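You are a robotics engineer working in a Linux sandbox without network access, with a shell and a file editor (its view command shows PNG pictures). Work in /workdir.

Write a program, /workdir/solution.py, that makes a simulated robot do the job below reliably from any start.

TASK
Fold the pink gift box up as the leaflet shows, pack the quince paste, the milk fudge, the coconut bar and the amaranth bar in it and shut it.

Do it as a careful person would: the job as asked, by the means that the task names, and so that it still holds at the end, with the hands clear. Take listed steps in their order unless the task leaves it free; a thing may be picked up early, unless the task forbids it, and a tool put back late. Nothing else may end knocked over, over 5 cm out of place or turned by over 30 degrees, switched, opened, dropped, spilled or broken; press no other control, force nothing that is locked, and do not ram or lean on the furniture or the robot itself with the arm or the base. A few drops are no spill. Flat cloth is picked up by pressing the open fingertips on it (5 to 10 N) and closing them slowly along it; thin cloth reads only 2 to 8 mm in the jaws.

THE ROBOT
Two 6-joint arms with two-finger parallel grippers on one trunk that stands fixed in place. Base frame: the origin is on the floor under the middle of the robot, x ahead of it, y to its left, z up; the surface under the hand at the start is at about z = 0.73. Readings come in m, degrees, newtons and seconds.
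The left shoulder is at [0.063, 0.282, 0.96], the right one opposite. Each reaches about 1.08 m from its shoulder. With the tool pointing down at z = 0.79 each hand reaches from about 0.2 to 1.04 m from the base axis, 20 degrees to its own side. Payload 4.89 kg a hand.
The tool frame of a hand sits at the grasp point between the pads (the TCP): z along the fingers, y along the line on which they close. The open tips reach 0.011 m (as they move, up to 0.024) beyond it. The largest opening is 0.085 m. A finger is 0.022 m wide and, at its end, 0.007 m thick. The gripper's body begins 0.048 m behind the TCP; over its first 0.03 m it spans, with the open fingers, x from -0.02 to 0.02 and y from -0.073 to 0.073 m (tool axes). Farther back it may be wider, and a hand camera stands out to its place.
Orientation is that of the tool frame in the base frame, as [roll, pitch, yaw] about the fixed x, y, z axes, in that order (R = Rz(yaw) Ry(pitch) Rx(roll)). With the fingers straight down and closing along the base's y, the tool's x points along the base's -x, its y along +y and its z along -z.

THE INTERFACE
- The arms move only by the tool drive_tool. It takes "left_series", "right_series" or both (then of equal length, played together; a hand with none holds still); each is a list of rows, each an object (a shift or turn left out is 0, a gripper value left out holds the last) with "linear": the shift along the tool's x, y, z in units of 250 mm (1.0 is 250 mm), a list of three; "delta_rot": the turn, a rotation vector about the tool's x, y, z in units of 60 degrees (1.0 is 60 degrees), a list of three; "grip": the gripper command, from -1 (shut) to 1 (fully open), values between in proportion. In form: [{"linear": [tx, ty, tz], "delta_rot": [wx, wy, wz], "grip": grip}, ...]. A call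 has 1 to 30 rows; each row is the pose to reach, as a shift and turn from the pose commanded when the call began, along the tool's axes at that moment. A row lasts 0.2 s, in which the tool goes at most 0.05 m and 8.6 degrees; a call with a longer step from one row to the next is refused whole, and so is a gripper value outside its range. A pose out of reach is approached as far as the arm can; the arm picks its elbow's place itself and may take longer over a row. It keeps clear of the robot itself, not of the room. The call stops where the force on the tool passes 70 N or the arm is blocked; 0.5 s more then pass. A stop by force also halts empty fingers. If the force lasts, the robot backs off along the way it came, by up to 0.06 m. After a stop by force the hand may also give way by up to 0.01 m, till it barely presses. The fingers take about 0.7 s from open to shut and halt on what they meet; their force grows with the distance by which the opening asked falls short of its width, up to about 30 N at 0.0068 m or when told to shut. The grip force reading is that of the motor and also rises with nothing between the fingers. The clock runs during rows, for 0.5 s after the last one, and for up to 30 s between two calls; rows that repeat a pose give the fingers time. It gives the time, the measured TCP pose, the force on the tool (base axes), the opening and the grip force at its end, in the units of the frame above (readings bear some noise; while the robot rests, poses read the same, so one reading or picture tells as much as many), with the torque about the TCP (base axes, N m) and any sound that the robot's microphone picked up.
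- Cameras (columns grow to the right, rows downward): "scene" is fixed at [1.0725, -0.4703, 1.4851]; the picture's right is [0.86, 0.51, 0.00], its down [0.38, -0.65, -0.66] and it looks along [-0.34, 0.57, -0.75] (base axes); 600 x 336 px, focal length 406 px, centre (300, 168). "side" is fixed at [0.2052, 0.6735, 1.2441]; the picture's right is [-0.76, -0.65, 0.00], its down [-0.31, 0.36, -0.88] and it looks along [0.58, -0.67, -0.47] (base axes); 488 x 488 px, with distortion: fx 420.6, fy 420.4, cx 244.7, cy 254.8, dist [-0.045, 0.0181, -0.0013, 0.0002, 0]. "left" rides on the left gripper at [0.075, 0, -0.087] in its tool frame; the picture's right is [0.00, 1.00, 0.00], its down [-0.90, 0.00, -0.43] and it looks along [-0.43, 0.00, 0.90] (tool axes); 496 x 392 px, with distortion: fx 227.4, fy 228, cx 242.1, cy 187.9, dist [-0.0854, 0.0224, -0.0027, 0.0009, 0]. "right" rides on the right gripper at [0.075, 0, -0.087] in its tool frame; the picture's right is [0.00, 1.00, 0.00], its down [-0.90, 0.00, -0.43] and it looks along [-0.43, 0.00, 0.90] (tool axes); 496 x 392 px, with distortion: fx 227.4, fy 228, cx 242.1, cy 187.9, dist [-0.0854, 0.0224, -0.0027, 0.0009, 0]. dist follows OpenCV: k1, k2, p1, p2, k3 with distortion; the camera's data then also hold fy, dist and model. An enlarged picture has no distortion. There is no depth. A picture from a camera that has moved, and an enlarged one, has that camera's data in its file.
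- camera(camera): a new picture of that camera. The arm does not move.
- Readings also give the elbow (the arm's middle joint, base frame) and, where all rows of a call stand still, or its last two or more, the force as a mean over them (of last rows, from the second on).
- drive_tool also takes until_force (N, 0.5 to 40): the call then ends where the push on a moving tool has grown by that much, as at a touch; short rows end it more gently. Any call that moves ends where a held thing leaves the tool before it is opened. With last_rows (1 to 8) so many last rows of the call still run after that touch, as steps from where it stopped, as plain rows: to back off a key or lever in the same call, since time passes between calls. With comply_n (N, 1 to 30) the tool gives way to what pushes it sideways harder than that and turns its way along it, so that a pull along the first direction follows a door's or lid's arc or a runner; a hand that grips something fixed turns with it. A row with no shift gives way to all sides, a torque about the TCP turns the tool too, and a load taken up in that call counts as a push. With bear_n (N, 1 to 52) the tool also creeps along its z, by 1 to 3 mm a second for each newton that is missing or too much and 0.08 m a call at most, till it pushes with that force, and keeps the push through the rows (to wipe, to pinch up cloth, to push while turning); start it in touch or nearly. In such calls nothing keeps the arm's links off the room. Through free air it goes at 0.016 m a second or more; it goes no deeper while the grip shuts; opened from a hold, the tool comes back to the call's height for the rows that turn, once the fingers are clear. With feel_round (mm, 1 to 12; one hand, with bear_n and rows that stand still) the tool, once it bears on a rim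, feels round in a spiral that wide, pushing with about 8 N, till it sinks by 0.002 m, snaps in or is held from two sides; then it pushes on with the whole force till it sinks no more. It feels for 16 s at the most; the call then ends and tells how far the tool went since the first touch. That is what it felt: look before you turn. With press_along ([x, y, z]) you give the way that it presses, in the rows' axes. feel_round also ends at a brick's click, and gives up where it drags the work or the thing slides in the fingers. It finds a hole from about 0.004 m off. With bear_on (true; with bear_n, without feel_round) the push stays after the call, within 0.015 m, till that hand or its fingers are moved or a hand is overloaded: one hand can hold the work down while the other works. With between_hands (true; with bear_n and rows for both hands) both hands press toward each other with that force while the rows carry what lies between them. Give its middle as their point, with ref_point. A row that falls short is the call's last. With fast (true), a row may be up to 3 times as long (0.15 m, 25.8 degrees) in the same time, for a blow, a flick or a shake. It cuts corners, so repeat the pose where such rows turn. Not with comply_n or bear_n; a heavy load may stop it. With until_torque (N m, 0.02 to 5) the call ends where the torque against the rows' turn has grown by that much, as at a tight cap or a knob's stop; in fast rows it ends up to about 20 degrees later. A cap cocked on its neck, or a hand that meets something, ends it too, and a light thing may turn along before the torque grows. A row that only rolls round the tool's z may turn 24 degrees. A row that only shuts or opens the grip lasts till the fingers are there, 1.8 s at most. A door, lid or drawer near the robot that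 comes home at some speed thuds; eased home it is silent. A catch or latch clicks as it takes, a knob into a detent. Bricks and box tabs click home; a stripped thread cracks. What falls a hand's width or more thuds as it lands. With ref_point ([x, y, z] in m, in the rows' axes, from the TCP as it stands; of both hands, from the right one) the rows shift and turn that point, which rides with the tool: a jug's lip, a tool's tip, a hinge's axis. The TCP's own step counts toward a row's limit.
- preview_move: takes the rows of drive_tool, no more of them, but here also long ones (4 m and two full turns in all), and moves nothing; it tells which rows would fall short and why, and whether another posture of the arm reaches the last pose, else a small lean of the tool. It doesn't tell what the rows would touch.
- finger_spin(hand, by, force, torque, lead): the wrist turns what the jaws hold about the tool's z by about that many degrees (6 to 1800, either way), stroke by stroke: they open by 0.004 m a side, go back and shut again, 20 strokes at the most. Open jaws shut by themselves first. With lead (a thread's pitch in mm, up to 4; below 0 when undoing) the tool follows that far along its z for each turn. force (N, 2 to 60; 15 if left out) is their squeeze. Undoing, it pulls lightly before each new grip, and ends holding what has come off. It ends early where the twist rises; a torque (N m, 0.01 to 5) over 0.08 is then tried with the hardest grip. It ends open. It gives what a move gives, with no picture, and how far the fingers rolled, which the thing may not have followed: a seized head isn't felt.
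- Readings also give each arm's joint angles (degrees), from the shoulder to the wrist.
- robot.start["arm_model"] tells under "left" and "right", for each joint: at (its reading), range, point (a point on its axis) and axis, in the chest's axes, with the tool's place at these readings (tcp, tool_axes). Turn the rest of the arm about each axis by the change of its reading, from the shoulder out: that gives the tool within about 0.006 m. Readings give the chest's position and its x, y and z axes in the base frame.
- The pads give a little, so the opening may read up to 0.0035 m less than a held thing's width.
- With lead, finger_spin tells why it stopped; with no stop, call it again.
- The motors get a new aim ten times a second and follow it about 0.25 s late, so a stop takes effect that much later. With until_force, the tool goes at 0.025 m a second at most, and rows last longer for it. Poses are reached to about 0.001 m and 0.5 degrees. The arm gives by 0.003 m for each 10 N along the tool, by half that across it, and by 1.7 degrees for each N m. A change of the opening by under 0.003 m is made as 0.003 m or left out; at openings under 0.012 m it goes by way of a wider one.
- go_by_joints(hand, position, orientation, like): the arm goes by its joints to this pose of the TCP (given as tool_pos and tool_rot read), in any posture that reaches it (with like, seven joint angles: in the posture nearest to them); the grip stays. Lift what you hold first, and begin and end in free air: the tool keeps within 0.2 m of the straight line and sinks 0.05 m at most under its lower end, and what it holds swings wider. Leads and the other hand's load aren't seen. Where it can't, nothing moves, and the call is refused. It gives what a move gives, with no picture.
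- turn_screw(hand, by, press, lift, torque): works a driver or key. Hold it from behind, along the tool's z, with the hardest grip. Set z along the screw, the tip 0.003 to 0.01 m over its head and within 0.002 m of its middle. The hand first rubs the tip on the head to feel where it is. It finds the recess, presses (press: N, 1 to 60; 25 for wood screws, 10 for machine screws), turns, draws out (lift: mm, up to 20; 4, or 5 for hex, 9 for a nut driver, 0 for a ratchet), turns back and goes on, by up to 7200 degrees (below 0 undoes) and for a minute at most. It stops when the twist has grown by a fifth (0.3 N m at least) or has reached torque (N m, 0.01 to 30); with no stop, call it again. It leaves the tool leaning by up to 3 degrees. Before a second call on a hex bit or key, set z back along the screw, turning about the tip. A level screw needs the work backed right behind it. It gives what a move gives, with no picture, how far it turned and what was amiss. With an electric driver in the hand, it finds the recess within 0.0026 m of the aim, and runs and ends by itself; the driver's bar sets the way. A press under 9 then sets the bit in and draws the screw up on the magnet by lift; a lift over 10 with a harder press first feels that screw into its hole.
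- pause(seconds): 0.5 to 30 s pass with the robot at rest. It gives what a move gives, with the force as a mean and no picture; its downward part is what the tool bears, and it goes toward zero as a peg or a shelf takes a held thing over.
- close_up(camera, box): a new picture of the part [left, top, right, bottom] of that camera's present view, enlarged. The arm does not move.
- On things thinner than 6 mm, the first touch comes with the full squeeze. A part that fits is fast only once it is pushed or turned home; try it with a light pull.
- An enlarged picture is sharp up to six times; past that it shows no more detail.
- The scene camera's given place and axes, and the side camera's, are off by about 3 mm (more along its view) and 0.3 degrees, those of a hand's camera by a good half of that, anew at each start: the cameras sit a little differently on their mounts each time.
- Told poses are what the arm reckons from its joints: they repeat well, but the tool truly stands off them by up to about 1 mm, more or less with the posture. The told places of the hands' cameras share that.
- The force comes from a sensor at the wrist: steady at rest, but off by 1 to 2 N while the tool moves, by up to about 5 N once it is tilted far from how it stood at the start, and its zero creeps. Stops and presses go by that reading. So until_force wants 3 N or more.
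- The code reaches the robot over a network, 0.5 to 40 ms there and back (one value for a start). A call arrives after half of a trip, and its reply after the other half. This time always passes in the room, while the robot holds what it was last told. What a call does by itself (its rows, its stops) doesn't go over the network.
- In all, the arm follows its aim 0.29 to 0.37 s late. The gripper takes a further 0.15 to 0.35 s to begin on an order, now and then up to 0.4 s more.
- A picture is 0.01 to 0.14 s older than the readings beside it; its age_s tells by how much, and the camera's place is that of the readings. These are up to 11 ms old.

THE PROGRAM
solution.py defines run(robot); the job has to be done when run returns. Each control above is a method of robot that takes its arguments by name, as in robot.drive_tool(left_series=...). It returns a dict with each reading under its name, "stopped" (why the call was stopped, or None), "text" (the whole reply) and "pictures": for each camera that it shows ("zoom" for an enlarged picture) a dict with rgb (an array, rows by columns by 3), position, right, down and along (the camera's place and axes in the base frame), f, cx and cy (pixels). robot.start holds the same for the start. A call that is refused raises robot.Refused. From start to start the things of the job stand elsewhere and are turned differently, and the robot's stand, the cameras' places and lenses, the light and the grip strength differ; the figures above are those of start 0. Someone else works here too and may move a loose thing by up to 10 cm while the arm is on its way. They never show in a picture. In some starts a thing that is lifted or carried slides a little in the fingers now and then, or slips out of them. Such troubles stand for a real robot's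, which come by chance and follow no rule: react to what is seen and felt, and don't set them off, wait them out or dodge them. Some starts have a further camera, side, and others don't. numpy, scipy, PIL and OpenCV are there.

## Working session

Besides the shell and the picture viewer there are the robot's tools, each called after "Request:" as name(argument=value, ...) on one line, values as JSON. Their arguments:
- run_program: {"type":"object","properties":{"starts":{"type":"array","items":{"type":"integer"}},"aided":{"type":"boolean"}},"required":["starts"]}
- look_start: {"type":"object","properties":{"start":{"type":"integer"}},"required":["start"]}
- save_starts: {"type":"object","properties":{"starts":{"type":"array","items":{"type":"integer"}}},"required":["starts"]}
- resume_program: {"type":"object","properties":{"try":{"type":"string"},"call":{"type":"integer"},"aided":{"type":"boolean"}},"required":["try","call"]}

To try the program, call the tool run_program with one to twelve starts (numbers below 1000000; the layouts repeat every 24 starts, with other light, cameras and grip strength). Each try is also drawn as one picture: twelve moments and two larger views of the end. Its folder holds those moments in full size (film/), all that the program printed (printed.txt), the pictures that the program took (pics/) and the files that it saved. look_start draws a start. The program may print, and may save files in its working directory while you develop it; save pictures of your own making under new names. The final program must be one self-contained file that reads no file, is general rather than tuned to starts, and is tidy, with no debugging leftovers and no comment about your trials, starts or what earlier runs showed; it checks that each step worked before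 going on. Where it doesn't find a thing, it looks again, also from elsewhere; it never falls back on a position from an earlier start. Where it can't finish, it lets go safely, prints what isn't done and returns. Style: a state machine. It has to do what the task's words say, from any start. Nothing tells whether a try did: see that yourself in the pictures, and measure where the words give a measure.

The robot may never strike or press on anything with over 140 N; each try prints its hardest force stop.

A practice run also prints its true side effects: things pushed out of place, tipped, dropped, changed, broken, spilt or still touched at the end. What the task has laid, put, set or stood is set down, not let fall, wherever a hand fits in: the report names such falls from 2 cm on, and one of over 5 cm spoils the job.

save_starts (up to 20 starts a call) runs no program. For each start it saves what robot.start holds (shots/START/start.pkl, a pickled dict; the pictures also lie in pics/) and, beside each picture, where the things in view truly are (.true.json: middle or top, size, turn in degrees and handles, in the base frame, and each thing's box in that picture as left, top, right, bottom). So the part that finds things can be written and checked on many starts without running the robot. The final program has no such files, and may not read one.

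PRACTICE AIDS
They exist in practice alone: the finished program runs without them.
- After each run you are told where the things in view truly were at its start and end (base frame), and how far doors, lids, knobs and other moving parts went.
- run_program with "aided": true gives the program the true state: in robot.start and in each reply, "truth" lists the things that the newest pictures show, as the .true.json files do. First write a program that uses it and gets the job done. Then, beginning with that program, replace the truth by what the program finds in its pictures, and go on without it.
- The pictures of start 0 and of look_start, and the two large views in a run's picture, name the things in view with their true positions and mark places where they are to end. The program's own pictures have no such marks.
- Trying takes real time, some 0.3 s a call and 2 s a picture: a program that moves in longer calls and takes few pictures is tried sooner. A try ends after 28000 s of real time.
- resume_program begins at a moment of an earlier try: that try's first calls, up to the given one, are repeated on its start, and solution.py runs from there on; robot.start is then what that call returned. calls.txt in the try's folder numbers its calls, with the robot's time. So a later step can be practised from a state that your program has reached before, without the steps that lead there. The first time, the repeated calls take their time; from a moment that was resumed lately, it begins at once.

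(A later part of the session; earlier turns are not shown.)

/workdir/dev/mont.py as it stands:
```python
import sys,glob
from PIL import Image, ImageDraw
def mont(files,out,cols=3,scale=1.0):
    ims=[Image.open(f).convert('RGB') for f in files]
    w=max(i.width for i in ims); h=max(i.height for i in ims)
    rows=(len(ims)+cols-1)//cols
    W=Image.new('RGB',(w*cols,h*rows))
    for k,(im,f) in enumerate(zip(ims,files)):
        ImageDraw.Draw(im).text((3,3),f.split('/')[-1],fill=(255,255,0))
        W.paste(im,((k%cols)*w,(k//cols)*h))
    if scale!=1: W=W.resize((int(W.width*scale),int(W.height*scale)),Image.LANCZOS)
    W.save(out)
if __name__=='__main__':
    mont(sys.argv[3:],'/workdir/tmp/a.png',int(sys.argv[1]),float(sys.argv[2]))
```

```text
truly, parts that move: pink gift box right inner wall turns from 90 (shut) to 0 (open) degrees: 0 at the start, 0 to 105.9 on the way, 89.3 at the end; pink gift box right wall top turns from 90 (shut) to 0 (open) degrees: 0 at the start, -0.1 to 102.9 on the way, 90.9 at the end; pink gift box left front ear turns from 90 (shut) to 0 (open) degrees: -0 at the start, -27.7 to 159.1 on the way, 89.5 at the end; pink gift box right outer wall turns from 90 (shut) to 0 (open) degrees: -0 at the start, -0 to 90.5 on the way, 89.5 at the end; pink gift box front wall turns from 90 (shut) to 0 (open) degrees: 0 at the start, 0 to 149.8 on the way, 89.2 at the end; pink gift box right front ear turns from 90 (shut) to 0 (open) degrees: -0 at the start, -27.7 to 159.9 on the way, 89.5 at the end; pink gift box right back ear turns from 90 (shut) to 0 (open) degrees: 0 at the start, -27.7 to 150.8 on the way, 89.5 at the end; pink gift box left outer wall turns from 90 (shut) to 0 (open) degrees: -0 at the start, -0 to 90.5 on the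 way, 89.5 at the end

start 50: the program ran to its end; ended at 657 s after 392 calls; force stops 0; side effects: none; picture: runs/081_start50/film.png
truly, at the start (base frame, m): pink gift box middle [0.726, 0.099, 0.731], turned -85.0 degrees; quince paste middle [0.64, 0.437, 0.739], turned -162.0 degrees; pink gift box inside top [0.73, 0.1, 0.732], turned -85.0 degrees; milk fudge middle [0.842, -0.101, 0.739], turned 135.0 degrees; coconut bar middle [0.682, -0.167, 0.739], turned -63.0 degrees; amaranth bar middle [0.825, 0.292, 0.739], turned -125.0 degrees; pink gift box left front ear middle [0.64, 0.199, 0.731], turned to -0.0 degrees (shut 90.0, open 0.0); pink gift box left inner wall middle [0.713, 0.267, 0.731], turned to 0.0 degrees (shut 90.0, open 0.0); pink gift box left wall top middle [0.715, 0.239, 0.731], turned to 0.0 degrees (shut 90.0, open 0.0); pink gift box left outer wall middle [0.717, 0.211, 0.731], turned to -0.0 degrees (shut 90.0, open 0.0); pink gift box right front ear middle [0.657, -0.013, 0.731], turned to -0.0 degrees (shut 90.0, open 0.0); pink gift box front wall middle [0.647, 0.093, 0.731], turned to 0.0 degrees (shut 90.0, open 0.0); pink gift box left back ear middle [0.795, 0.212, 0.731], turned to 0.0 degrees (shut 90.0, open 0.0); brass wing nut middle [0.79, 0.497, 0.83], turned -90.0 degrees; pink gift box right inner wall middle [0.739, -0.068, 0.731], turned to 0.0 degrees (shut 90.0, open 0.0); pink gift box right wall top middle [0.737, -0.041, 0.731], turned to 0.0 degrees (shut 90.0, open 0.0)
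truly, at the end (base frame, m): pink gift box middle [0.634, 0.081, 0.731], turned -90.0 degrees; quince paste middle [0.656, 0.122, 0.741], turned -90.0 degrees; pink gift box inside top [0.638, 0.081, 0.732], turned -90.0 degrees; milk fudge middle [0.655, 0.046, 0.741], turned 91.0 degrees; coconut bar middle [0.615, 0.04, 0.741], turned -91.0 degrees; amaranth bar middle [0.615, 0.117, 0.741], turned -90.0 degrees; pink gift box left wall top middle [0.634, 0.165, 0.783], turned to 90.9 degrees (shut 90.0, open 0.0); pink gift box right wall top middle [0.634, -0.003, 0.783], turned to 90.0 degrees (shut 90.0, open 0.0); pink gift box left back ear middle [0.664, 0.165, 0.755], turned to 89.5 degrees (shut 90.0, open 0.0); pink gift box left outer wall middle [0.634, 0.167, 0.757], turned to 89.5 degrees (shut 90.0, open 0.0); pink gift box left lid wing middle [0.633, 0.159, 0.762], turned to 87.9 degrees (shut 90.0, open 0.0); pink gift box left inner wall middle [0.634, 0.162, 0.757], turned to 89.2 degrees (shut 90.0, open 0.0); pink gift box right outer wall middle [0.634, -0.005, 0.757], turned to 89.5 degrees (shut 90.0, open 0.0); pink gift box right lid wing middle [0.633, 0.003, 0.762], turned to 87.7 degrees (shut 90.0, open 0.0); pink gift box left front ear middle [0.603, 0.165, 0.756], turned to 89.5 degrees (shut 90.0, open 0.0); pink gift box right inner wall middle [0.634, 0.0, 0.757], turned to 90.2 degrees (shut 90.0, open 0.0)
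truly, parts that move: pink gift box left front ear turns from 90 (shut) to 0 (open) degrees: -0 at the start, -35.7 to 158.2 on the way, 89.5 at the end; pink gift box left inner wall turns from 90 (shut) to 0 (open) degrees: 0 at the start, 0 to 107.2 on the way, 89.2 at the end; pink gift box left wall top turns from 90 (shut) to 0 (open) degrees: 0 at the start, -0.1 to 101.8 on the way, 90.9 at the end; pink gift box left outer wall turns from 90 (shut) to 0 (open) degrees: -0 at the start, -0 to 90.5 on the way, 89.5 at the end; pink gift box right front ear turns from 90 (shut) to 0 (open) degrees: -0 at the start, -35.7 to 158.9 on the way, 89.5 at the end; pink gift box front wall turns from 90 (shut) to 0 (open) degrees: 0 at the start, 0 to 151.8 on the way, 89.2 at the end; pink gift box left back ear turns from 90 (shut) to 0 (open) degrees: 0 at the start, -27.7 to 153.9 on the way, 89.5 at the end; pink gift box right inner wall turns from 90 (shut) to 0 (open) degrees: 0 at the start, 0 to 108.3 on the way, 90.2 at the end

start 51: the program ran to its end; ended at 663 s after 391 calls; force stops 1, the hardest at 70 N; side effects: none; picture: runs/081_start51/film.png
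truly, at the start (base frame, m): pink gift box middle [0.699, -0.019, 0.731], turned -123.0 degrees; quince paste middle [0.63, 0.257, 0.739], turned -114.0 degrees; pink gift box inside top [0.702, -0.021, 0.732], turned -123.0 degrees; milk fudge middle [0.847, -0.208, 0.741], turned 121.0 degrees; coconut bar middle [0.697, -0.297, 0.739], turned -145.0 degrees; amaranth bar middle [0.713, 0.277, 0.739], turned -76.0 degrees; brass wing nut middle [0.74, 0.397, 0.83], turned -90.0 degrees; pink gift box right inner wall middle [0.607, -0.16, 0.731], turned to -0.0 degrees (shut 90.0, open 0.0); pink gift box left front ear middle [0.692, 0.113, 0.731], turned to -0.0 degrees (shut 90.0, open 0.0); pink gift box right wall top middle [0.623, -0.137, 0.731], turned to -0.0 degrees (shut 90.0, open 0.0); pink gift box right back ear middle [0.706, -0.151, 0.731], turned to 0.0 degrees (shut 90.0, open 0.0); mill bridge middle [0.74, 0.461, 0.819], turned -90.0 degrees; pink gift box right outer wall middle [0.638, -0.113, 0.731], turned to 0.0 degrees (shut 90.0, open 0.0); pink gift box right lid wing middle [0.78, -0.187, 0.731], turned to 0.0 degrees (shut 90.0, open 0.0); pink gift box front wall middle [0.633, 0.024, 0.731], turned to 0.0 degrees (shut 90.0, open 0.0); pink gift box left wall top middle [0.776, 0.098, 0.731], turned to -0.0 degrees (shut 90.0, open 0.0)
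truly, at the end (base frame, m): pink gift box middle [0.583, -0.002, 0.731], turned -90.0 degrees; quince paste middle [0.603, 0.04, 0.741], turned -91.0 degrees; pink gift box inside top [0.587, -0.002, 0.732], turned -90.0 degrees; milk fudge middle [0.602, -0.037, 0.741], turned 91.0 degrees; coconut bar middle [0.562, -0.044, 0.741], turned -91.0 degrees; amaranth bar middle [0.563, 0.034, 0.741], turned -90.0 degrees; pink gift box right wall top middle [0.583, -0.085, 0.783], turned to 91.9 degrees (shut 90.0, open 0.0); pink gift box left wall top middle [0.583, 0.082, 0.783], turned to 91.4 degrees (shut 90.0, open 0.0); pink gift box right back ear middle [0.613, -0.085, 0.755], turned to 89.5 degrees (shut 90.0, open 0.0); pink gift box right outer wall middle [0.583, -0.088, 0.757], turned to 89.5 degrees (shut 90.0, open 0.0); pink gift box right lid wing middle [0.581, -0.08, 0.763], turned to 87.9 degrees (shut 90.0, open 0.0); pink gift box right inner wall middle [0.583, -0.083, 0.757], turned to 88.2 degrees (shut 90.0, open 0.0); pink gift box left lid wing middle [0.582, 0.077, 0.763], turned to 87.7 degrees (shut 90.0, open 0.0); pink gift box left outer wall middle [0.583, 0.084, 0.757], turned to 89.5 degrees (shut 90.0, open 0.0); pink gift box right front ear middle [0.552, -0.085, 0.756], turned to 89.5 degrees (shut 90.0, open 0.0); pink gift box left inner wall middle [0.583, 0.08, 0.757], turned to 88.8 degrees (shut 90.0, open 0.0)
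truly, parts that move: pink gift box right inner wall turns from 90 (shut) to 0 (open) degrees: -0 at the start, -0 to 108 on the way, 88.2 at the end; pink gift box left front ear turns from 90 (shut) to 0 (open) degrees: -0 at the start, -24.5 to 160.9 on the way, 89.5 at the end; pink gift box right wall top turns from 90 (shut) to 0 (open) degrees: -0 at the start, -0.1 to 102.6 on the way, 91.9 at the end; pink gift box right back ear turns from 90 (shut) to 0 (open) degrees: 0 at the start, -28.2 to 150.9 on the way, 89.5 at the end; pink gift box right outer wall turns from 90 (shut) to 0 (open) degrees: 0 at the start, 0 to 90.5 on the way, 89.5 at the end; pink gift box right lid wing turns from 90 (shut) to 0 (open) degrees: 0 at the start, 0 to 144.5 on the way, 87.9 at the end; pink gift box front wall turns from 90 (shut) to 0 (open) degrees: 0 at the start, 0 to 147.8 on the way, 89.2 at the end; pink gift box left wall top turns from 90 (shut) to 0 (open) degrees: -0 at the start, -0.1 to 102.8 on the way, 91.4 at the end

start 52: the program ran to its end; ended at 642 s after 375 calls; force stops 0; side effects: none; picture: runs/081_start52/film.png
truly, at the start (base frame, m): pink gift box middle [0.788, 0.139, 0.731], turned -97.0 degrees; quince paste middle [0.665, 0.399, 0.739], turned -25.0 degrees; pink gift box inside top [0.792, 0.139, 0.732], turned -97.0 degrees; milk fudge middle [0.954, -0.118, 0.739], turned -83.0 degrees; coconut bar middle [0.779, -0.192, 0.739], turned 164.0 degrees; amaranth bar middle [0.951, 0.309, 0.739], turned 177.0 degrees; pink gift box right inner wall middle [0.767, -0.027, 0.731], turned to 0.0 degrees (shut 90.0, open 0.0); pink gift box right front ear middle [0.697, 0.043, 0.731], turned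 to -0.0 degrees (shut 90.0, open 0.0); pink gift box right wall top middle [0.77, 0.0, 0.731], turned to 0.0 degrees (shut 90.0, open 0.0); brass wing nut middle [0.84, 0.497, 0.83], turned -90.0 degrees; pink gift box right outer wall middle [0.774, 0.028, 0.731], turned to -0.0 degrees (shut 90.0, open 0.0); pink gift box left front ear middle [0.724, 0.255, 0.731], turned to -0.0 degrees (shut 90.0, open 0.0); mill bridge middle [0.84, 0.561, 0.819], turned -90.0 degrees; pink gift box right back ear middle [0.852, 0.024, 0.731], turned to 0.0 degrees (shut 90.0, open 0.0); pink gift box left inner wall middle [0.809, 0.306, 0.731], turned to 0.0 degrees (shut 90.0, open 0.0); pink gift box left wall top middle [0.805, 0.279, 0.731], turned to 0.0 degrees (shut 90.0, open 0.0)
truly, at the end (base frame, m): pink gift box middle [0.683, 0.082, 0.731], turned -89.0 degrees; quince paste middle [0.706, 0.123, 0.741], turned -91.0 degrees; pink gift box inside top [0.687, 0.082, 0.732], turned -89.0 degrees; milk fudge middle [0.705, 0.047, 0.741], turned -90.0 degrees; coconut bar middle [0.662, 0.039, 0.741], turned 90.0 degrees; amaranth bar middle [0.663, 0.117, 0.741], turned -89.0 degrees; pink gift box left wall top middle [0.682, 0.166, 0.783], turned to 90.4 degrees (shut 90.0, open 0.0); pink gift box right wall top middle [0.684, -0.002, 0.783], turned to 88.4 degrees (shut 90.0, open 0.0); pink gift box left back ear middle [0.712, 0.166, 0.755], turned to 89.5 degrees (shut 90.0, open 0.0); pink gift box left outer wall middle [0.682, 0.168, 0.757], turned to 89.5 degrees (shut 90.0, open 0.0); pink gift box left lid wing middle [0.68, 0.16, 0.763], turned to 87.8 degrees (shut 90.0, open 0.0); pink gift box left inner wall middle [0.682, 0.163, 0.757],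 turned to 89.7 degrees (shut 90.0, open 0.0); pink gift box right lid wing middle [0.682, 0.004, 0.763], turned to 87.7 degrees (shut 90.0, open 0.0); pink gift box right outer wall middle [0.684, -0.004, 0.757], turned to 89.5 degrees (shut 90.0, open 0.0); pink gift box left front ear middle [0.651, 0.165, 0.756], turned to 89.5 degrees (shut 90.0, open 0.0); pink gift box right inner wall middle [0.684, 0.001, 0.758], turned to 91.8 degrees (shut 90.0, open 0.0)
truly, parts that move: pink gift box right inner wall turns from 90 (shut) to 0 (open) degrees: 0 at the start, 0 to 102.7 on the way, 91.8 at the end; pink gift box right front ear turns from 90 (shut) to 0 (open) degrees: -0 at the start, -37.8 to 160.1 on the way, 89.5 at the end; pink gift box right wall top turns from 90 (shut) to 0 (open) degrees: 0 at the start, -0.1 to 102.2 on the way, 88.4 at the end; pink gift box right outer wall turns from 90 (shut) to 0 (open) degrees: -0 at the start, -0 to 90.5 on the way, 89.5 at the end; pink gift box left front ear turns from 90 (shut) to 0 (open) degrees: -0 at the start, -37.8 to 161 on the way, 89.5 at the end; pink gift box right back ear turns from 90 (shut) to 0 (open) degrees: 0 at the start, -27.7 to 146.8 on the way, 89.5 at the end; pink gift box left inner wall turns from 90 (shut) to 0 (open) degrees: 0 at the start, 0 to 107 on the way, 89.7 at the end; pink gift box left wall top turns from 90 (shut) to 0 (open) degrees: 0 at the start, -0.1 to 102 on the way, 90.4 at the end

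start 53: the program ran to its end; ended at 646 s after 384 calls; force stops 0; side effects: none; picture: runs/081_start53/film.png
truly, at the start (base frame, m): pink gift box middle [0.775, -0.019, 0.731], turned -19.0 degrees; quince paste middle [0.715, 0.254, 0.739], turned -161.0 degrees; pink gift box inside top [0.777, -0.015, 0.732], turned -19.0 degrees; milk fudge middle [0.873, -0.306, 0.739], turned -121.0 degrees; coconut bar middle [0.775, -0.295, 0.739], turned -9.0 degrees; amaranth bar middle [0.665, 0.177, 0.739], turned -53.0 degrees; brass wing nut middle [0.84, 0.347, 0.83], turned -90.0 degrees; pink gift box left front ear middle [0.649, -0.057, 0.731], turned to -0.0 degrees (shut 90.0, open 0.0); mill bridge middle [0.84, 0.411, 0.819], turned -90.0 degrees; pink gift box left lid wing middle [0.736, 0.164, 0.731], turned to 0.0 degrees (shut 90.0, open 0.0); brass wing nut middle [0.84, 0.475, 0.83], turned -90.0 degrees; pink gift box front wall middle [0.749, -0.093, 0.731], turned to 0.0 degrees (shut 90.0, open 0.0); pink gift box left back ear middle [0.7, 0.09, 0.731], turned to 0.0 degrees (shut 90.0, open 0.0); pink gift box left inner wall middle [0.616, 0.037, 0.731], turned to -0.0 degrees (shut 90.0, open 0.0); pink gift box left wall top middle [0.643, 0.027, 0.731], turned to -0.0 degrees (shut 90.0, open 0.0); pink gift box left outer wall middle [0.669, 0.018, 0.731], turned to -0.0 degrees (shut 90.0, open 0.0)
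truly, at the end (base frame, m): pink gift box middle [0.686, 0.0, 0.731], turned -91.0 degrees; quince paste middle [0.706, 0.041, 0.741], turned -90.0 degrees; pink gift box inside top [0.69, 0.0, 0.732], turned -91.0 degrees; milk fudge middle [0.708, -0.035, 0.741], turned -89.0 degrees; coconut bar middle [0.667, -0.043, 0.741], turned -91.0 degrees; amaranth bar middle [0.667, 0.034, 0.741], turned -90.0 degrees; pink gift box right wall top middle [0.685, -0.084, 0.783], turned to 90.2 degrees (shut 90.0, open 0.0); pink gift box left wall top middle [0.687, 0.084, 0.783], turned to 91.2 degrees (shut 90.0, open 0.0); pink gift box right back ear middle [0.715, -0.084, 0.755], turned to 89.5 degrees (shut 90.0, open 0.0); pink gift box right outer wall middle [0.685, -0.086, 0.757], turned to 89.5 degrees (shut 90.0, open 0.0); pink gift box right lid wing middle [0.684, -0.078, 0.763], turned to 88.1 degrees (shut 90.0, open 0.0); pink gift box right inner wall middle [0.685, -0.081, 0.757], turned to 89.7 degrees (shut 90.0, open 0.0); pink gift box left outer wall middle [0.687, 0.086, 0.757], turned to 89.5 degrees (shut 90.0, open 0.0); pink gift box left lid wing middle [0.685, 0.078, 0.763], turned to 87.8 degrees (shut 90.0, open 0.0); pink gift box right front ear middle [0.655, -0.083, 0.756], turned to 89.5 degrees (shut 90.0, open 0.0); pink gift box left inner wall middle [0.687, 0.082, 0.757], turned to 88.9 degrees (shut 90.0, open 0.0)
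truly, parts that move: pink gift box left front ear turns from 90 (shut) to 0 (open) degrees: -0 at the start, -27.7 to 160.3 on the way, 89.5 at the end; pink gift box left lid wing turns from 90 (shut) to 0 (open) degrees: 0 at the start, 0 to 145.5 on the way, 87.8 at the end; pink gift box front wall turns from 90 (shut) to 0 (open) degrees: 0 at the start, 0 to 150.1 on the way, 89.2 at the end; pink gift box left back ear turns from 90 (shut) to 0 (open) degrees: 0 at the start, -25.2 to 151.6 on the way, 89.5 at the end; pink gift box left inner wall turns from 90 (shut) to 0 (open) degrees: -0 at the start, -0 to 107.5 on the way, 88.9 at the end; pink gift box left wall top turns from 90 (shut) to 0 (open) degrees: -0 at the start, -0.1 to 103 on the way, 91.2 at the end; pink gift box left outer wall turns from 90 (shut) to 0 (open) degrees: -0 at the start, -0 to 90.5 on the way, 89.5 at the end; pink gift box lid turns from 90 (shut) to 0 (open) degrees: -0 at the start, -33.1 to 90 on the way, 90 at the end

start 54: the program ran to its end; ended at 623 s after 377 calls; force stops 0; side effects: none; picture: runs/081_start54/film.png
truly, at the start (base frame, m): pink gift box middle [0.755, 0.004, 0.731], turned -50.0 degrees; quince paste middle [0.638, 0.294, 0.739], turned 103.0 degrees; pink gift box inside top [0.759, 0.007, 0.732], turned -50.0 degrees; milk fudge middle [0.842, -0.253, 0.739], turned -48.0 degrees; coconut bar middle [0.652, -0.302, 0.739], turned 71.0 degrees; amaranth bar middle [0.723, 0.294, 0.739], turned 87.0 degrees; brass wing nut middle [0.79, 0.397, 0.83], turned -90.0 degrees; mill bridge middle [0.79, 0.461, 0.819], turned -90.0 degrees; new grinding disc middle [0.87, 0.321, 0.742], turned -90.0 degrees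; pink gift box left lid wing middle [0.817, 0.18, 0.731], turned to 0.0 degrees (shut 90.0, open 0.0); pink gift box left back ear middle [0.747, 0.136, 0.731], turned to 0.0 degrees (shut 90.0, open 0.0); brass wing nut middle [0.79, 0.525, 0.83], turned -90.0 degrees; pink gift box left inner wall middle [0.648, 0.133, 0.731], turned to 0.0 degrees (shut 90.0, open 0.0); pink gift box left wall top middle [0.666, 0.112, 0.731], turned to 0.0 degrees (shut 90.0, open 0.0); pink gift box left outer wall middle [0.684, 0.09, 0.731], turned to -0.0 degrees (shut 90.0, open 0.0); pink gift box lid middle [0.877, 0.105, 0.731], turned to -0.0 degrees (shut 90.0, open 0.0)
truly, at the end (base frame, m): pink gift box middle [0.636, -0.003, 0.731], turned -90.0 degrees; quince paste middle [0.659, 0.04, 0.741], turned 89.0 degrees; pink gift box inside top [0.64, -0.003, 0.732], turned -90.0 degrees; milk fudge middle [0.657, -0.038, 0.741], turned -91.0 degrees; coconut bar middle [0.619, -0.043, 0.741], turned 88.0 degrees; amaranth bar middle [0.62, 0.034, 0.741], turned 89.0 degrees; pink gift box right wall top middle [0.637, -0.087, 0.783], turned to 90.4 degrees (shut 90.0, open 0.0); pink gift box left wall top middle [0.636, 0.08, 0.783], turned to 90.6 degrees (shut 90.0, open 0.0); pink gift box right back ear middle [0.666, -0.087, 0.755], turned to 89.5 degrees (shut 90.0, open 0.0); pink gift box right outer wall middle [0.637, -0.089, 0.757], turned to 89.5 degrees (shut 90.0, open 0.0); pink gift box right lid wing middle [0.635, -0.082, 0.763], turned to 87.9 degrees (shut 90.0, open 0.0); pink gift box right inner wall middle [0.637, -0.085, 0.757], turned to 89.6 degrees (shut 90.0, open 0.0); pink gift box right front ear middle [0.606, -0.087, 0.756],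 turned to 89.5 degrees (shut 90.0, open 0.0); pink gift box left outer wall middle [0.636, 0.083, 0.757], turned to 89.5 degrees (shut 90.0, open 0.0); pink gift box left lid wing middle [0.634, 0.075, 0.763], turned to 88.8 degrees (shut 90.0, open 0.0); pink gift box left inner wall middle [0.636, 0.078, 0.757], turned to 88.6 degrees (shut 90.0, open 0.0)
truly, parts that move: pink gift box left lid wing turns from 90 (shut) to 0 (open) degrees: 0 at the start, 0 to 141 on the way, 88.8 at the end; pink gift box left back ear turns from 90 (shut) to 0 (open) degrees: 0 at the start, -27.3 to 151.4 on the way, 89.5 at the end; pink gift box left inner wall turns from 90 (shut) to 0 (open) degrees: 0 at the start, 0 to 108.5 on the way, 88.6 at the end; pink gift box left wall top turns from 90 (shut) to 0 (open) degrees: 0 at the start, -0.1 to 103.1 on the way, 90.6 at the end; pink gift box left outer wall turns from 90 (shut) to 0 (open) degrees: -0 at the start, -0 to 90.5 on the way, 89.5 at the end; pink gift box lid turns from 90 (shut) to 0 (open) degrees: -0 at the start, -34.7 to 89.8 on the way, 89.8 at the end; pink gift box right front ear turns from 90 (shut) to 0 (open) degrees: -0 at the start, -31.5 to 162 on the way, 89.5 at the end; pink gift box right outer wall turns from 90 (shut) to 0 (open) degrees: -0 at the start, -0 to 90.6 on the way, 89.5 at the end

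start 55: the program ran to its end; ended at 653 s after 391 calls; force stops 0; side effects: none; picture: runs/081_start55/film.png
truly, at the start (base frame, m): pink gift box middle [0.775, -0.052, 0.731], turned -98.0 degrees; quince paste middle [0.608, 0.176, 0.739], turned 96.0 degrees; pink gift box inside top [0.779, -0.052, 0.732], turned -98.0 degrees; milk fudge middle [0.85, -0.25, 0.739], turned -138.0 degrees; coconut bar middle [0.983, -0.207, 0.739], turned 64.0 degrees; amaranth bar middle [0.685, 0.267, 0.739], turned 85.0 degrees; pink gift box right front ear middle [0.683, -0.146, 0.731], turned to -0.0 degrees (shut 90.0, open 0.0); pink gift box right inner wall middle [0.751, -0.218, 0.731], turned to 0.0 degrees (shut 90.0, open 0.0); pink gift box right wall top middle [0.755, -0.191, 0.731], turned to 0.0 degrees (shut 90.0, open 0.0); pink gift box right outer wall middle [0.759, -0.163, 0.731], turned to -0.0 degrees (shut 90.0, open 0.0); brass wing nut middle [0.79, 0.397, 0.83], turned -90.0 degrees; pink gift box left front ear middle [0.714, 0.065, 0.731], turned to -0.0 degrees (shut 90.0, open 0.0); pink gift box front wall middle [0.697, -0.04, 0.731], turned to 0.0 degrees (shut 90.0, open 0.0); pink gift box right back ear middle [0.837, -0.169, 0.731], turned to 0.0 degrees (shut 90.0, open 0.0); mill bridge middle [0.79, 0.461, 0.819], turned -90.0 degrees; pink gift box left inner wall middle [0.8, 0.114, 0.731], turned to 0.0 degrees (shut 90.0, open 0.0)
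truly, at the end (base frame, m): pink gift box middle [0.634, -0.022, 0.731], turned -90.0 degrees; quince paste middle [0.654, 0.02, 0.741], turned 89.0 degrees; pink gift box inside top [0.638, -0.022, 0.732], turned -90.0 degrees; milk fudge middle [0.652, -0.058, 0.741], turned -89.0 degrees; coconut bar middle [0.613, -0.062, 0.741], turned 89.0 degrees; amaranth bar middle [0.614, 0.015, 0.741], turned 91.0 degrees; pink gift box right wall top middle [0.633, -0.106, 0.783], turned to 90.6 degrees (shut 90.0, open 0.0); pink gift box left wall top middle [0.634, 0.061, 0.783], turned to 90.6 degrees (shut 90.0, open 0.0); pink gift box right back ear middle [0.663, -0.106, 0.755], turned to 89.5 degrees (shut 90.0, open 0.0); pink gift box right outer wall middle [0.633, -0.108, 0.757], turned to 89.5 degrees (shut 90.0, open 0.0); pink gift box right lid wing middle [0.632, -0.1, 0.763], turned to 88.4 degrees (shut 90.0, open 0.0); pink gift box right inner wall middle [0.633, -0.103, 0.757], turned to 88.9 degrees (shut 90.0, open 0.0); pink gift box left outer wall middle [0.634, 0.064, 0.757], turned to 89.5 degrees (shut 90.0, open 0.0); pink gift box left lid wing middle [0.632, 0.056, 0.763], turned to 88.6 degrees (shut 90.0, open 0.0); pink gift box right front ear middle [0.603, -0.106, 0.756], turned to 89.5 degrees (shut 90.0, open 0.0); pink gift box left inner wall middle [0.634, 0.059, 0.757], turned to 88.8 degrees (shut 90.0, open 0.0)
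truly, parts that move: pink gift box right front ear turns from 90 (shut) to 0 (open) degrees: -0 at the start, -35.7 to 159.2 on the way, 89.5 at the end; pink gift box right inner wall turns from 90 (shut) to 0 (open) degrees: 0 at the start, 0 to 108.3 on the way, 88.9 at the end; pink gift box right wall top turns from 90 (shut) to 0 (open) degrees: 0 at the start, -0.1 to 102.5 on the way, 90.6 at the end; pink gift box right outer wall turns from 90 (shut) to 0 (open) degrees: -0 at the start, -0 to 90.5 on the way, 89.5 at the end; pink gift box left front ear turns from 90 (shut) to 0 (open) degrees: -0 at the start, -35.7 to 159.8 on the way, 89.5 at the end; pink gift box front wall turns from 90 (shut) to 0 (open) degrees: 0 at the start, 0 to 151.8 on the way, 89.1 at the end; pink gift box right back ear turns from 90 (shut) to 0 (open) degrees: 0 at the start, -27.7 to 148.9 on the way, 89.5 at the end; pink gift box left inner wall turns from 90 (shut) to 0 (open) degrees: 0 at the start, 0 to 107.2 on the way, 88.8 at the end

start 56: the program ran to its end; ended at 664 s after 391 calls; force stops 0; side effects: none; picture: runs/081_start56/film.png
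truly, at the start (base frame, m): pink gift box middle [0.771, -0.033, 0.731], turned -111.0 degrees; quince paste middle [0.697, 0.208, 0.739], turned 113.0 degrees; pink gift box inside top [0.775, -0.035, 0.732], turned -111.0 degrees; milk fudge middle [0.896, -0.246, 0.739], turned -10.0 degrees; coconut bar middle [0.75, -0.302, 0.739], turned 3.0 degrees; amaranth bar middle [1.004, 0.172, 0.739], turned 73.0 degrees; pink gift box right inner wall middle [0.71, -0.19, 0.731], turned to 0.0 degrees (shut 90.0, open 0.0); pink gift box right wall top middle [0.72, -0.164, 0.731], turned to 0.0 degrees (shut 90.0, open 0.0); pink gift box right outer wall middle [0.731, -0.138, 0.731], turned to -0.0 degrees (shut 90.0, open 0.0); pink gift box right front ear middle [0.66, -0.105, 0.731], turned to -0.0 degrees (shut 90.0, open 0.0); brass wing nut middle [0.84, 0.347, 0.83], turned -90.0 degrees; pink gift box left front ear middle [0.737, 0.094, 0.731], turned to -0.0 degrees (shut 90.0, open 0.0); pink gift box right back ear middle [0.805, -0.161, 0.731], turned to 0.0 degrees (shut 90.0, open 0.0); pink gift box left inner wall middle [0.832, 0.124, 0.731], turned to 0.0 degrees (shut 90.0, open 0.0); pink gift box left wall top middle [0.821, 0.098, 0.731], turned to 0.0 degrees (shut 90.0, open 0.0); pink gift box left outer wall middle [0.811, 0.071, 0.731], turned to -0.0 degrees (shut 90.0, open 0.0)
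truly, at the end (base frame, m): pink gift box middle [0.68, -0.001, 0.731], turned -90.0 degrees; quince paste middle [0.698, 0.039, 0.741], turned 91.0 degrees; pink gift box inside top [0.684, -0.001, 0.732], turned -90.0 degrees; milk fudge middle [0.7, -0.037, 0.741], turned -89.0 degrees; coconut bar middle [0.657, -0.042, 0.741], turned 89.0 degrees; amaranth bar middle [0.659, 0.035, 0.741], turned 90.0 degrees; pink gift box right wall top middle [0.681, -0.085, 0.783], turned to 91.9 degrees (shut 90.0, open 0.0); pink gift box left wall top middle [0.68, 0.082, 0.783], turned to 91.9 degrees (shut 90.0, open 0.0); pink gift box right back ear middle [0.71, -0.085, 0.755], turned to 89.5 degrees (shut 90.0, open 0.0); pink gift box right outer wall middle [0.681, -0.088, 0.757], turned to 89.5 degrees (shut 90.0, open 0.0); pink gift box right lid wing middle [0.679, -0.08, 0.763], turned to 87.9 degrees (shut 90.0, open 0.0); pink gift box right inner wall middle [0.681, -0.083, 0.757], turned to 88.2 degrees (shut 90.0, open 0.0); pink gift box left lid wing middle [0.678, 0.077, 0.763], turned to 87.9 degrees (shut 90.0, open 0.0); pink gift box left outer wall middle [0.68, 0.085, 0.757], turned to 89.5 degrees (shut 90.0, open 0.0); pink gift box right front ear middle [0.65, -0.085, 0.756], turned to 89.5 degrees (shut 90.0, open 0.0); pink gift box left inner wall middle [0.68, 0.08, 0.757], turned to 88.2 degrees (shut 90.0, open 0.0)
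truly, parts that move: pink gift box right inner wall turns from 90 (shut) to 0 (open) degrees: 0 at the start, 0 to 108.2 on the way, 88.2 at the end; pink gift box right wall top turns from 90 (shut) to 0 (open) degrees: 0 at the start, -0.1 to 101.6 on the way, 91.9 at the end; pink gift box right outer wall turns from 90 (shut) to 0 (open) degrees: -0 at the start, -0 to 90.5 on the way, 89.5 at the end; pink gift box right front ear turns from 90 (shut) to 0 (open) degrees: -0 at the start, -31.1 to 161.6 on the way, 89.5 at the end; pink gift box left front ear turns from 90 (shut) to 0 (open) degrees: -0 at the start, -31.1 to 157 on the way, 89.5 at the end; pink gift box right back ear turns from 90 (shut) to 0 (open) degrees: 0 at the start, -27.7 to 150.1 on the way, 89.5 at the end; pink gift box left inner wall turns from 90 (shut) to 0 (open) degrees: 0 at the start, 0 to 108.5 on the way, 88.2 at the end; pink gift box left wall top turns from 90 (shut) to 0 (open) degrees: 0 at the start, -0.1 to 103 on the way, 91.9 at the end

start 57: the program ran to its end; ended at 680 s after 406 calls; force stops 0; side effects: none; picture: runs/081_start57/film.png
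truly, at the start (base frame, m): pink gift box middle [0.826, -0.011, 0.731], turned 96.0 degrees; quince paste middle [0.624, 0.314, 0.739], turned 10.0 degrees; pink gift box inside top [0.822, -0.012, 0.732], turned 96.0 degrees; milk fudge middle [0.802, -0.267, 0.739], turned 130.0 degrees; coconut bar middle [0.626, -0.275, 0.739], turned -68.0 degrees; amaranth bar middle [0.679, 0.181, 0.739], turned -30.0 degrees; brass wing nut middle [0.74, 0.397, 0.83], turned -90.0 degrees; pink gift box left lid wing middle [0.678, -0.125, 0.731], turned to 0.0 degrees (shut 90.0, open 0.0); mill bridge middle [0.74, 0.461, 0.819], turned -90.0 degrees; pink gift box left back ear middle [0.76, -0.126, 0.731], turned to 0.0 degrees (shut 90.0, open 0.0); brass wing nut middle [0.74, 0.525, 0.83], turned -90.0 degrees; pink gift box right lid wing middle [0.657, 0.067, 0.731], turned to 0.0 degrees (shut 90.0, open 0.0); new grinding disc middle [0.82, 0.321, 0.742], turned -90.0 degrees; pink gift box tuck flap middle [0.595, -0.037, 0.731], turned to -0.0 degrees (shut 90.0, open 0.0); pink gift box lid middle [0.669, -0.029, 0.731], turned to -0.0 degrees (shut 90.0, open 0.0); pink gift box left inner wall middle [0.845, -0.178, 0.731], turned to 0.0 degrees (shut 90.0, open 0.0)
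truly, at the end (base frame, m): pink gift box middle [0.586, -0.003, 0.731], turned -89.0 degrees; quince paste middle [0.608, 0.039, 0.741], turned 88.0 degrees; pink gift box inside top [0.59, -0.003, 0.732], turned -89.0 degrees; milk fudge middle [0.608, -0.038, 0.741], turned 90.0 degrees; coconut bar middle [0.567, -0.042, 0.741], turned -91.0 degrees; amaranth bar middle [0.567, 0.035, 0.741], turned -90.0 degrees; pink gift box right wall top middle [0.588, -0.087, 0.783], turned to 90.8 degrees (shut 90.0, open 0.0); pink gift box left wall top middle [0.583, 0.081, 0.783], turned to 89.0 degrees (shut 90.0, open 0.0); pink gift box right back ear middle [0.617, -0.086, 0.755], turned to 89.5 degrees (shut 90.0, open 0.0); pink gift box right outer wall middle [0.588, -0.089, 0.757], turned to 89.5 degrees (shut 90.0, open 0.0); pink gift box right lid wing middle [0.586, -0.081, 0.763], turned to 87.8 degrees (shut 90.0, open 0.0); pink gift box right inner wall middle [0.588, -0.084, 0.757], turned to 89.4 degrees (shut 90.0, open 0.0); pink gift box right front ear middle [0.557, -0.087, 0.756], turned to 89.5 degrees (shut 90.0, open 0.0); pink gift box left outer wall middle [0.583, 0.083, 0.757], turned to 89.5 degrees (shut 90.0, open 0.0); pink gift box left lid wing middle [0.582, 0.075, 0.763], turned to 88.8 degrees (shut 90.0, open 0.0); pink gift box left inner wall middle [0.584, 0.078, 0.758], turned to 90.2 degrees (shut 90.0, open 0.0)
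truly, parts that move: pink gift box left lid wing turns from 90 (shut) to 0 (open) degrees: 0 at the start, 0 to 140.6 on the way, 88.8 at the end; pink gift box left back ear turns from 90 (shut) to 0 (open) degrees: 0 at the start, -27.7 to 152 on the way, 89.5 at the end; pink gift box right lid wing turns from 90 (shut) to 0 (open) degrees: 0 at the start, 0 to 146.2 on the way, 87.8 at the end; pink gift box tuck flap turns from 90 (shut) to 0 (open) degrees: -0 at the start, -0 to 108.7 on the way, 89.8 at the end; pink gift box lid turns from 90 (shut) to 0 (open) degrees: -0 at the start, -35.4 to 89.8 on the way, 89.8 at the end; pink gift box left inner wall turns from 90 (shut) to 0 (open) degrees: 0 at the start, 0 to 108.4 on the way, 90.2 at the end; pink gift box right back ear turns from 90 (shut) to 0 (open) degrees: 0 at the start, -27.7 to 151.1 on the way, 89.5 at the end; pink gift box right outer wall turns from 90 (shut) to 0 (open) degrees: -0 at the start, -0 to 90.5 on the way, 89.5 at the end

start 58: the program ran to its end; ended at 61 s after 47 calls; force stops 0; side effects: none; picture: runs/081_start58/film.png
truly, at the start (base frame, m): pink gift box middle [0.688, -0.105, 0.731], turned -84.0 degrees; quince paste middle [0.919, 0.088, 0.739], turned 30.0 degrees; pink gift box inside top [0.692, -0.105, 0.732], turned -84.0 degrees; milk fudge middle [0.74, -0.383, 0.739], turned 2.0 degrees; coconut bar middle [0.881, -0.323, 0.739], turned 100.0 degrees; amaranth bar middle [0.748, 0.147, 0.739], turned -9.0 degrees; pink gift box left inner wall middle [0.671, 0.062, 0.731], turned to 0.0 degrees (shut 90.0, open 0.0); pink gift box left wall top middle [0.674, 0.034, 0.731], turned to 0.0 degrees (shut 90.0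, open 0.0); pink gift box left front ear middle [0.6, -0.007, 0.731], turned to -0.0 degrees (shut 90.0, open 0.0); pink gift box left outer wall middle [0.677, 0.006, 0.731], turned to -0.0 degrees (shut 90.0, open 0.0); brass wing nut middle [0.79, 0.297, 0.83], turned -90.0 degrees; pink gift box left back ear middle [0.755, 0.009, 0.731], turned to 0.0 degrees (shut 90.0, open 0.0); pink gift box front wall middle [0.61, -0.114, 0.731], turned to 0.0 degrees (shut 90.0, open 0.0); pink gift box right inner wall middle [0.706, -0.273, 0.731], turned to 0.0 degrees (shut 90.0, open 0.0); pink gift box left lid wing middle [0.837, 0.007, 0.731], turned to 0.0 degrees (shut 90.0, open 0.0); mill bridge middle [0.79, 0.361, 0.819], turned -90.0 degrees
truly, at the end (base frame, m): pink gift box middle [0.688, -0.105, 0.731], turned -84.0 degrees; quince paste middle [0.919, 0.088, 0.739], turned 30.0 degrees; pink gift box inside top [0.692, -0.105, 0.732], turned -84.0 degrees; milk fudge middle [0.74, -0.383, 0.739], turned 2.0 degrees; coconut bar middle [0.881, -0.323, 0.739], turned 100.0 degrees; amaranth bar middle [0.748, 0.147, 0.739], turned -9.0 degrees; brass wing nut middle [0.79, 0.297, 0.83], turned -90.0 degrees; mill bridge middle [0.79, 0.361, 0.819], turned -90.0 degrees; brass wing nut middle [0.79, 0.425, 0.83], turned -90.0 degrees; pink gift box right back ear middle [0.777, -0.203, 0.731], turned to 0.0 degrees (shut 90.0, open 0.0); pink gift box back wall middle [0.768, -0.097, 0.731], turned to -0.0 degrees (shut 90.0, open 0.0); pink gift box right outer wall middle [0.7, -0.217, 0.731], turned to -0.0 degrees (shut 90.0, open 0.0); pink gift box right wall top middle [0.703, -0.245, 0.731], turned to 0.0 degrees (shut 90.0, open 0.0); pink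 gift box left inner wall middle [0.671, 0.062, 0.731], turned to 0.0 degrees (shut 90.0, open 0.0); pink gift box right inner wall middle [0.706, -0.273, 0.731], turned to 0.0 degrees (shut 90.0, open 0.0); pink gift box right lid wing middle [0.857, -0.185, 0.731], turned to 0.0 degrees (shut 90.0, open 0.0)
truly, parts that move: pink gift box left inner wall turns from 90 (shut) to 0 (open) degrees: 0 at the start, 0 to 0 on the way, 0 at the end; pink gift box left wall top turns from 90 (shut) to 0 (open) degrees: 0 at the start, 0 to 0 on the way, 0 at the end; pink gift box left front ear turns from 90 (shut) to 0 (open) degrees: -0 at the start, -0 to -0 on the way, -0 at the end; pink gift box left outer wall turns from 90 (shut) to 0 (open) degrees: -0 at the start, -0 to -0 on the way, -0 at the end; pink gift box left back ear turns from 90 (shut) to 0 (open) degrees: 0 at the start, 0 to 0 on the way, 0 at the end; pink gift box front wall turns from 90 (shut) to 0 (open) degrees: 0 at the start, 0 to 0 on the way, 0 at the end; pink gift box right inner wall turns from 90 (shut) to 0 (open) degrees: 0 at the start, 0 to 0 on the way, 0 at the end; pink gift box left lid wing turns from 90 (shut) to 0 (open) degrees: 0 at the start, 0 to 0 on the way, 0 at the end
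```

```bash
cd /workdir; dev/lg.sh 081; cat runs/081_start58/log.txt | cut -c1-200
```

```text
== start46: 2 parks, 3 drags, [618s #369] end
   pick 51 ama l 58 6 w=55.6 F=14.3 ([0.752, 0.155, 0.739], -65.0) [-0. -1.]
== start48: 3 parks, 3 drags, [661s #391] end
   pick 74 ama l 58 18 w=55.7 F=14.6 ([0.952, 0.301, 0.739], -13.0) [-1. -1.]
== start49: 2 parks, 3 drags, [613s #361] end
   ! 236 pick_up/close_on_sweet row 6 (left hand): the held thing left the tool l:z0.756 w53.6 F1.6
   pick 238 qui l 58 20 w=53.6 F=1.1 ([0.712, 0.44, 0.739], 75.0) [-1. -1.]
   pick 307 ama l 58 6 w=55.2 F=14.1 ([0.813, 0.353, 0.739], -95.0) [0. 0.]
== start50: 3 parks, 3 drags, [657s #392] end
== start51: 3 parks, 3 drags, [663s #391] end
   pick 29 qui l 58 6 w=82.4 F=0.0 ([0.632, 0.31, 0.739], -113.0) None
PARK: the quince paste is not where it was
#29 RECOVER 38s 699,-20,-122.9 e(-0,-1,-0)
   ! 142 front_wall/set_front_wall row 15 (left hand): the force on the tool passed its limit at 70 N (the readings are from after the stop) r:z0.779 w0.0 F28.4
FRONT_WALL: stopped in row 15 (left hand): the force on the tool passed its limit at 70 N (the readings are from after the stop); the commanded pose is now the measured one
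#142 RECOVER 224s 544,0,-90.2 e(-1,-2,0)
== start52: 2 parks, 2 drags, [642s #375] end
   ! 267 pack/carry row 14 (right hand): the held thing left the tool r:z0.794 w55.2 F0.1
PACK: the sweet has slipped out of the fingers
#268 RECOVER 468s 688,82,-91.2 e(-0,-3,1)
== start53: 2 parks, 4 drags, [646s #384] end
   pick 330 ama l 58 6 w=54.7 F=15.0 ([0.674, 0.528, 0.739], -90.0) [-1. -1.]
#317 PACK 546s 687,-0,-90.6 e(-0,-4,1) ama [-34. -20.] 1 (array([-34., -22.,  11.]), 0)
== start54: 1 parks, 3 drags, [624s #377] end
#203 SLIDE 368s 639,-0,-90.4 e(1,-4,0)
#210 PACK 398s 639,-0,-90.4 e(1,-4,0) qui [-34.  23.] 0 (array([-35.,  21.,  11.]), 0)
#233 PACK 415s 639,-0,-90.4 e(1,-4,0)
PACK: the box has been moved
#248 RECOVER 424s 639,-0,-90.4 e(1,-4,0)
== start55: 3 parks, 3 drags, [652s #391] end
   pick 268 qui l 58 20 w=54.0 F=1.2 ([0.607, 0.27, 0.739], 90.0) [-0. -1.]
== start56: 3 parks, 3 drags, [664s #391] end
== start57: 1 parks, 7 drags, [680s #406] end
== start58: 0 parks, 0 drags, [61s #47] end
#2 SURVEY 5s 750,0,0.0 e(-62,-105,-84)
#7 SURVEY 12s 750,0,0.0 e(-62,-105,-84)
#12 SURVEY 20s 750,0,0.0 e(-62,-105,-84)
#17 SURVEY 26s 750,0,0.0 e(-62,-105,-84)
#22 SURVEY 33s 750,0,0.0 e(-62,-105,-84)
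#27 SURVEY 40s 750,0,0.0 e(-62,-105,-84)
#32 SURVEY 46s 750,0,0.0 e(-62,-105,-84)
#37 SURVEY 53s 750,0,0.0 e(-62,-105,-84)
#42 SURVEY 61s 750,0,0.0 e(-62,-105,-84)
Not done: back wall, front wall, left front ear, left back ear, right front ear, right back ear, left inner wall, right inner wall, quince paste, milk fudge, coconut bar, amaranth bar, left 
#47 GIVE_UP 61s 750,0,0.0 e(-62,-105,-84)
#2 SURVEY 5s 750,0,0.0 e(-62,-105,-84)
#7 SURVEY 12s 750,0,0.0 e(-62,-105,-84)
#12 SURVEY 20s 750,0,0.0 e(-62,-105,-84)
#17 SURVEY 26s 750,0,0.0 e(-62,-105,-84)
#22 SURVEY 33s 750,0,0.0 e(-62,-105,-84)
#27 SURVEY 40s 750,0,0.0 e(-62,-105,-84)
#32 SURVEY 46s 750,0,0.0 e(-62,-105,-84)
#37 SURVEY 53s 750,0,0.0 e(-62,-105,-84)
#42 SURVEY 61s 750,0,0.0 e(-62,-105,-84)
Not done: back wall, front wall, left front ear, left back ear, right front ear, right back ear, left inner wall, right inner wall, quince paste, milk fudge, coconut bar, amaranth bar, left wing, righ
#47 GIVE_UP 61s 750,0,0.0 e(-62,-105,-84)
[61s #47] end
```

```bash
cd /workdir/runs/081_start58/pics; ls | grep png | head -12 | tr '\n' ' '; python3 /workdir/dev/mont.py 3 0.8 $(ls *zoom.png | head -6)
```

```text
000_left.png 000_right.png 000_scene.png 000_side.png 001_left.png 002_right.png 005_zoom.png 007_zoom.png 011_zoom.png 013_zoom.png 017_zoom.png 019_zoom.png 
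```

View /workdir/tmp/a.png

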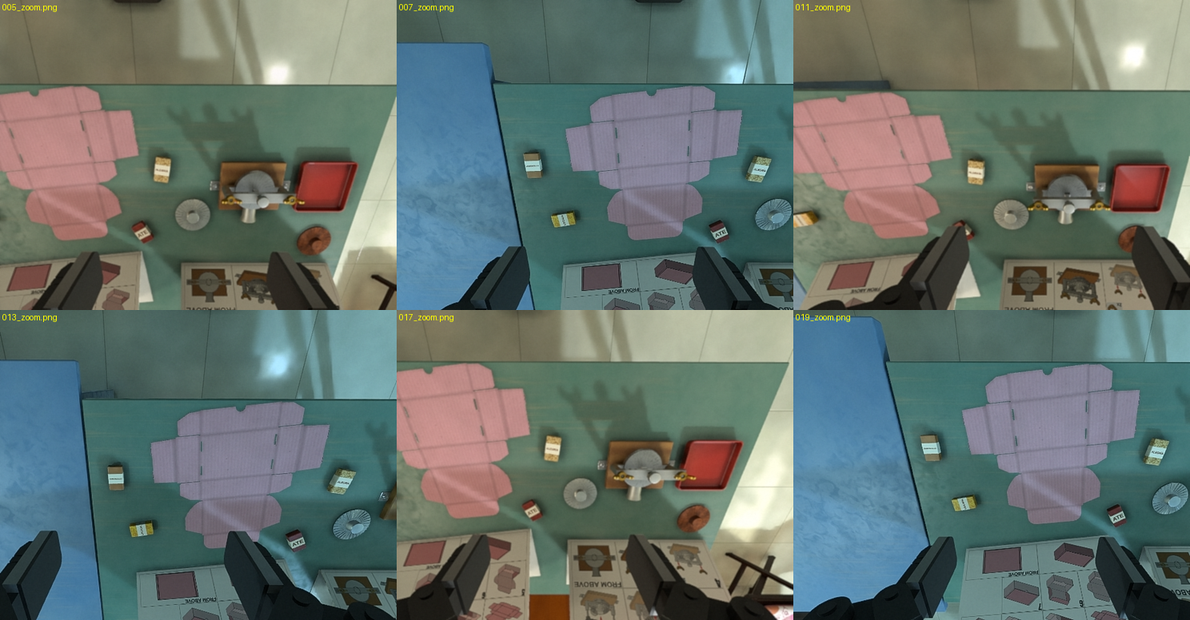

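Request:
save_starts(starts=[58,1001,1002,1003,1004,1005,1006,1007,1008,1009,1010,1011,1012,1013,1014,1015,1016,1017,1018,1019])

```text
shots/58: start.pkl, pics/000_scene.true.json, pics/000_right.true.json, pics/000_left.true.json, pics/000_side.true.json
shots/1001: start.pkl, pics/000_scene.true.json, pics/000_right.true.json, pics/000_left.true.json, pics/000_side.true.json
shots/1002: start.pkl, pics/000_scene.true.json, pics/000_right.true.json, pics/000_left.true.json, pics/000_side.true.json
shots/1003: start.pkl, pics/000_scene.true.json, pics/000_right.true.json, pics/000_left.true.json, pics/000_side.true.json
shots/1004: start.pkl, pics/000_scene.true.json, pics/000_right.true.json, pics/000_left.true.json, pics/000_side.true.json
shots/1005: start.pkl, pics/000_scene.true.json, pics/000_right.true.json, pics/000_left.true.json, pics/000_side.true.json
shots/1006: start.pkl, pics/000_scene.true.json, pics/000_right.true.json, pics/000_left.true.json, pics/000_side.true.json
shots/1007: start.pkl, pics/000_scene.true.json, pics/000_right.true.json, pics/000_left.true.json, pics/000_side.true.json
shots/1008: start.pkl, pics/000_scene.true.json, pics/000_right.true.json, pics/000_left.true.json, pics/000_side.true.json
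shots/1009: start.pkl, pics/000_scene.true.json, pics/000_right.true.json, pics/000_left.true.json, pics/000_side.true.json
shots/1010: start.pkl, pics/000_scene.true.json, pics/000_right.true.json, pics/000_left.true.json, pics/000_side.true.json
shots/1011: start.pkl, pics/000_scene.true.json, pics/000_right.true.json, pics/000_left.true.json, pics/000_side.true.json
shots/1012: start.pkl, pics/000_scene.true.json, pics/000_right.true.json, pics/000_left.true.json, pics/000_side.true.json
shots/1013: start.pkl, pics/000_scene.true.json, pics/000_right.true.json, pics/000_left.true.json, pics/000_side.true.json
shots/1014: start.pkl, pics/000_scene.true.json, pics/000_right.true.json, pics/000_left.true.json, pics/000_side.true.json
shots/1015: start.pkl, pics/000_scene.true.json, pics/000_right.true.json, pics/000_left.true.json, pics/000_side.true.json
shots/1016: start.pkl, pics/000_scene.true.json, pics/000_right.true.json, pics/000_left.true.json, pics/000_side.true.json
shots/1017: start.pkl, pics/000_scene.true.json, pics/000_right.true.json, pics/000_left.true.json, pics/000_side.true.json
shots/1018: start.pkl, pics/000_scene.true.json, pics/000_right.true.json, pics/000_left.true.json, pics/000_side.true.json
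shots/1019: start.pkl, pics/000_scene.true.json, pics/000_right.true.json, pics/000_left.true.json, pics/000_side.true.json
```

```bash
cd /workdir; ls shots | tr '\n' ' '; ls shots/1001 shots/1001/pics; ls runs | wc -l; du -sh runs
```

```text
0 1 10 1001 1002 1003 1004 1005 1006 1007 1008 1009 1010 1011 1012 1013 1014 1015 1016 1017 1018 1019 11 12 13 14 15 16 17 18 19 2 20 21 22 23 3 4 5 58 6 7 8 9 shots/1001:
pics
start.pkl

shots/1001/pics:
000_left.json
000_left.png
000_left.true.json
000_right.json
000_right.png
000_right.true.json
000_scene.json
000_scene.png
000_scene.true.json
000_side.json
000_side.png
000_side.true.json
203
3.4G	runs
```

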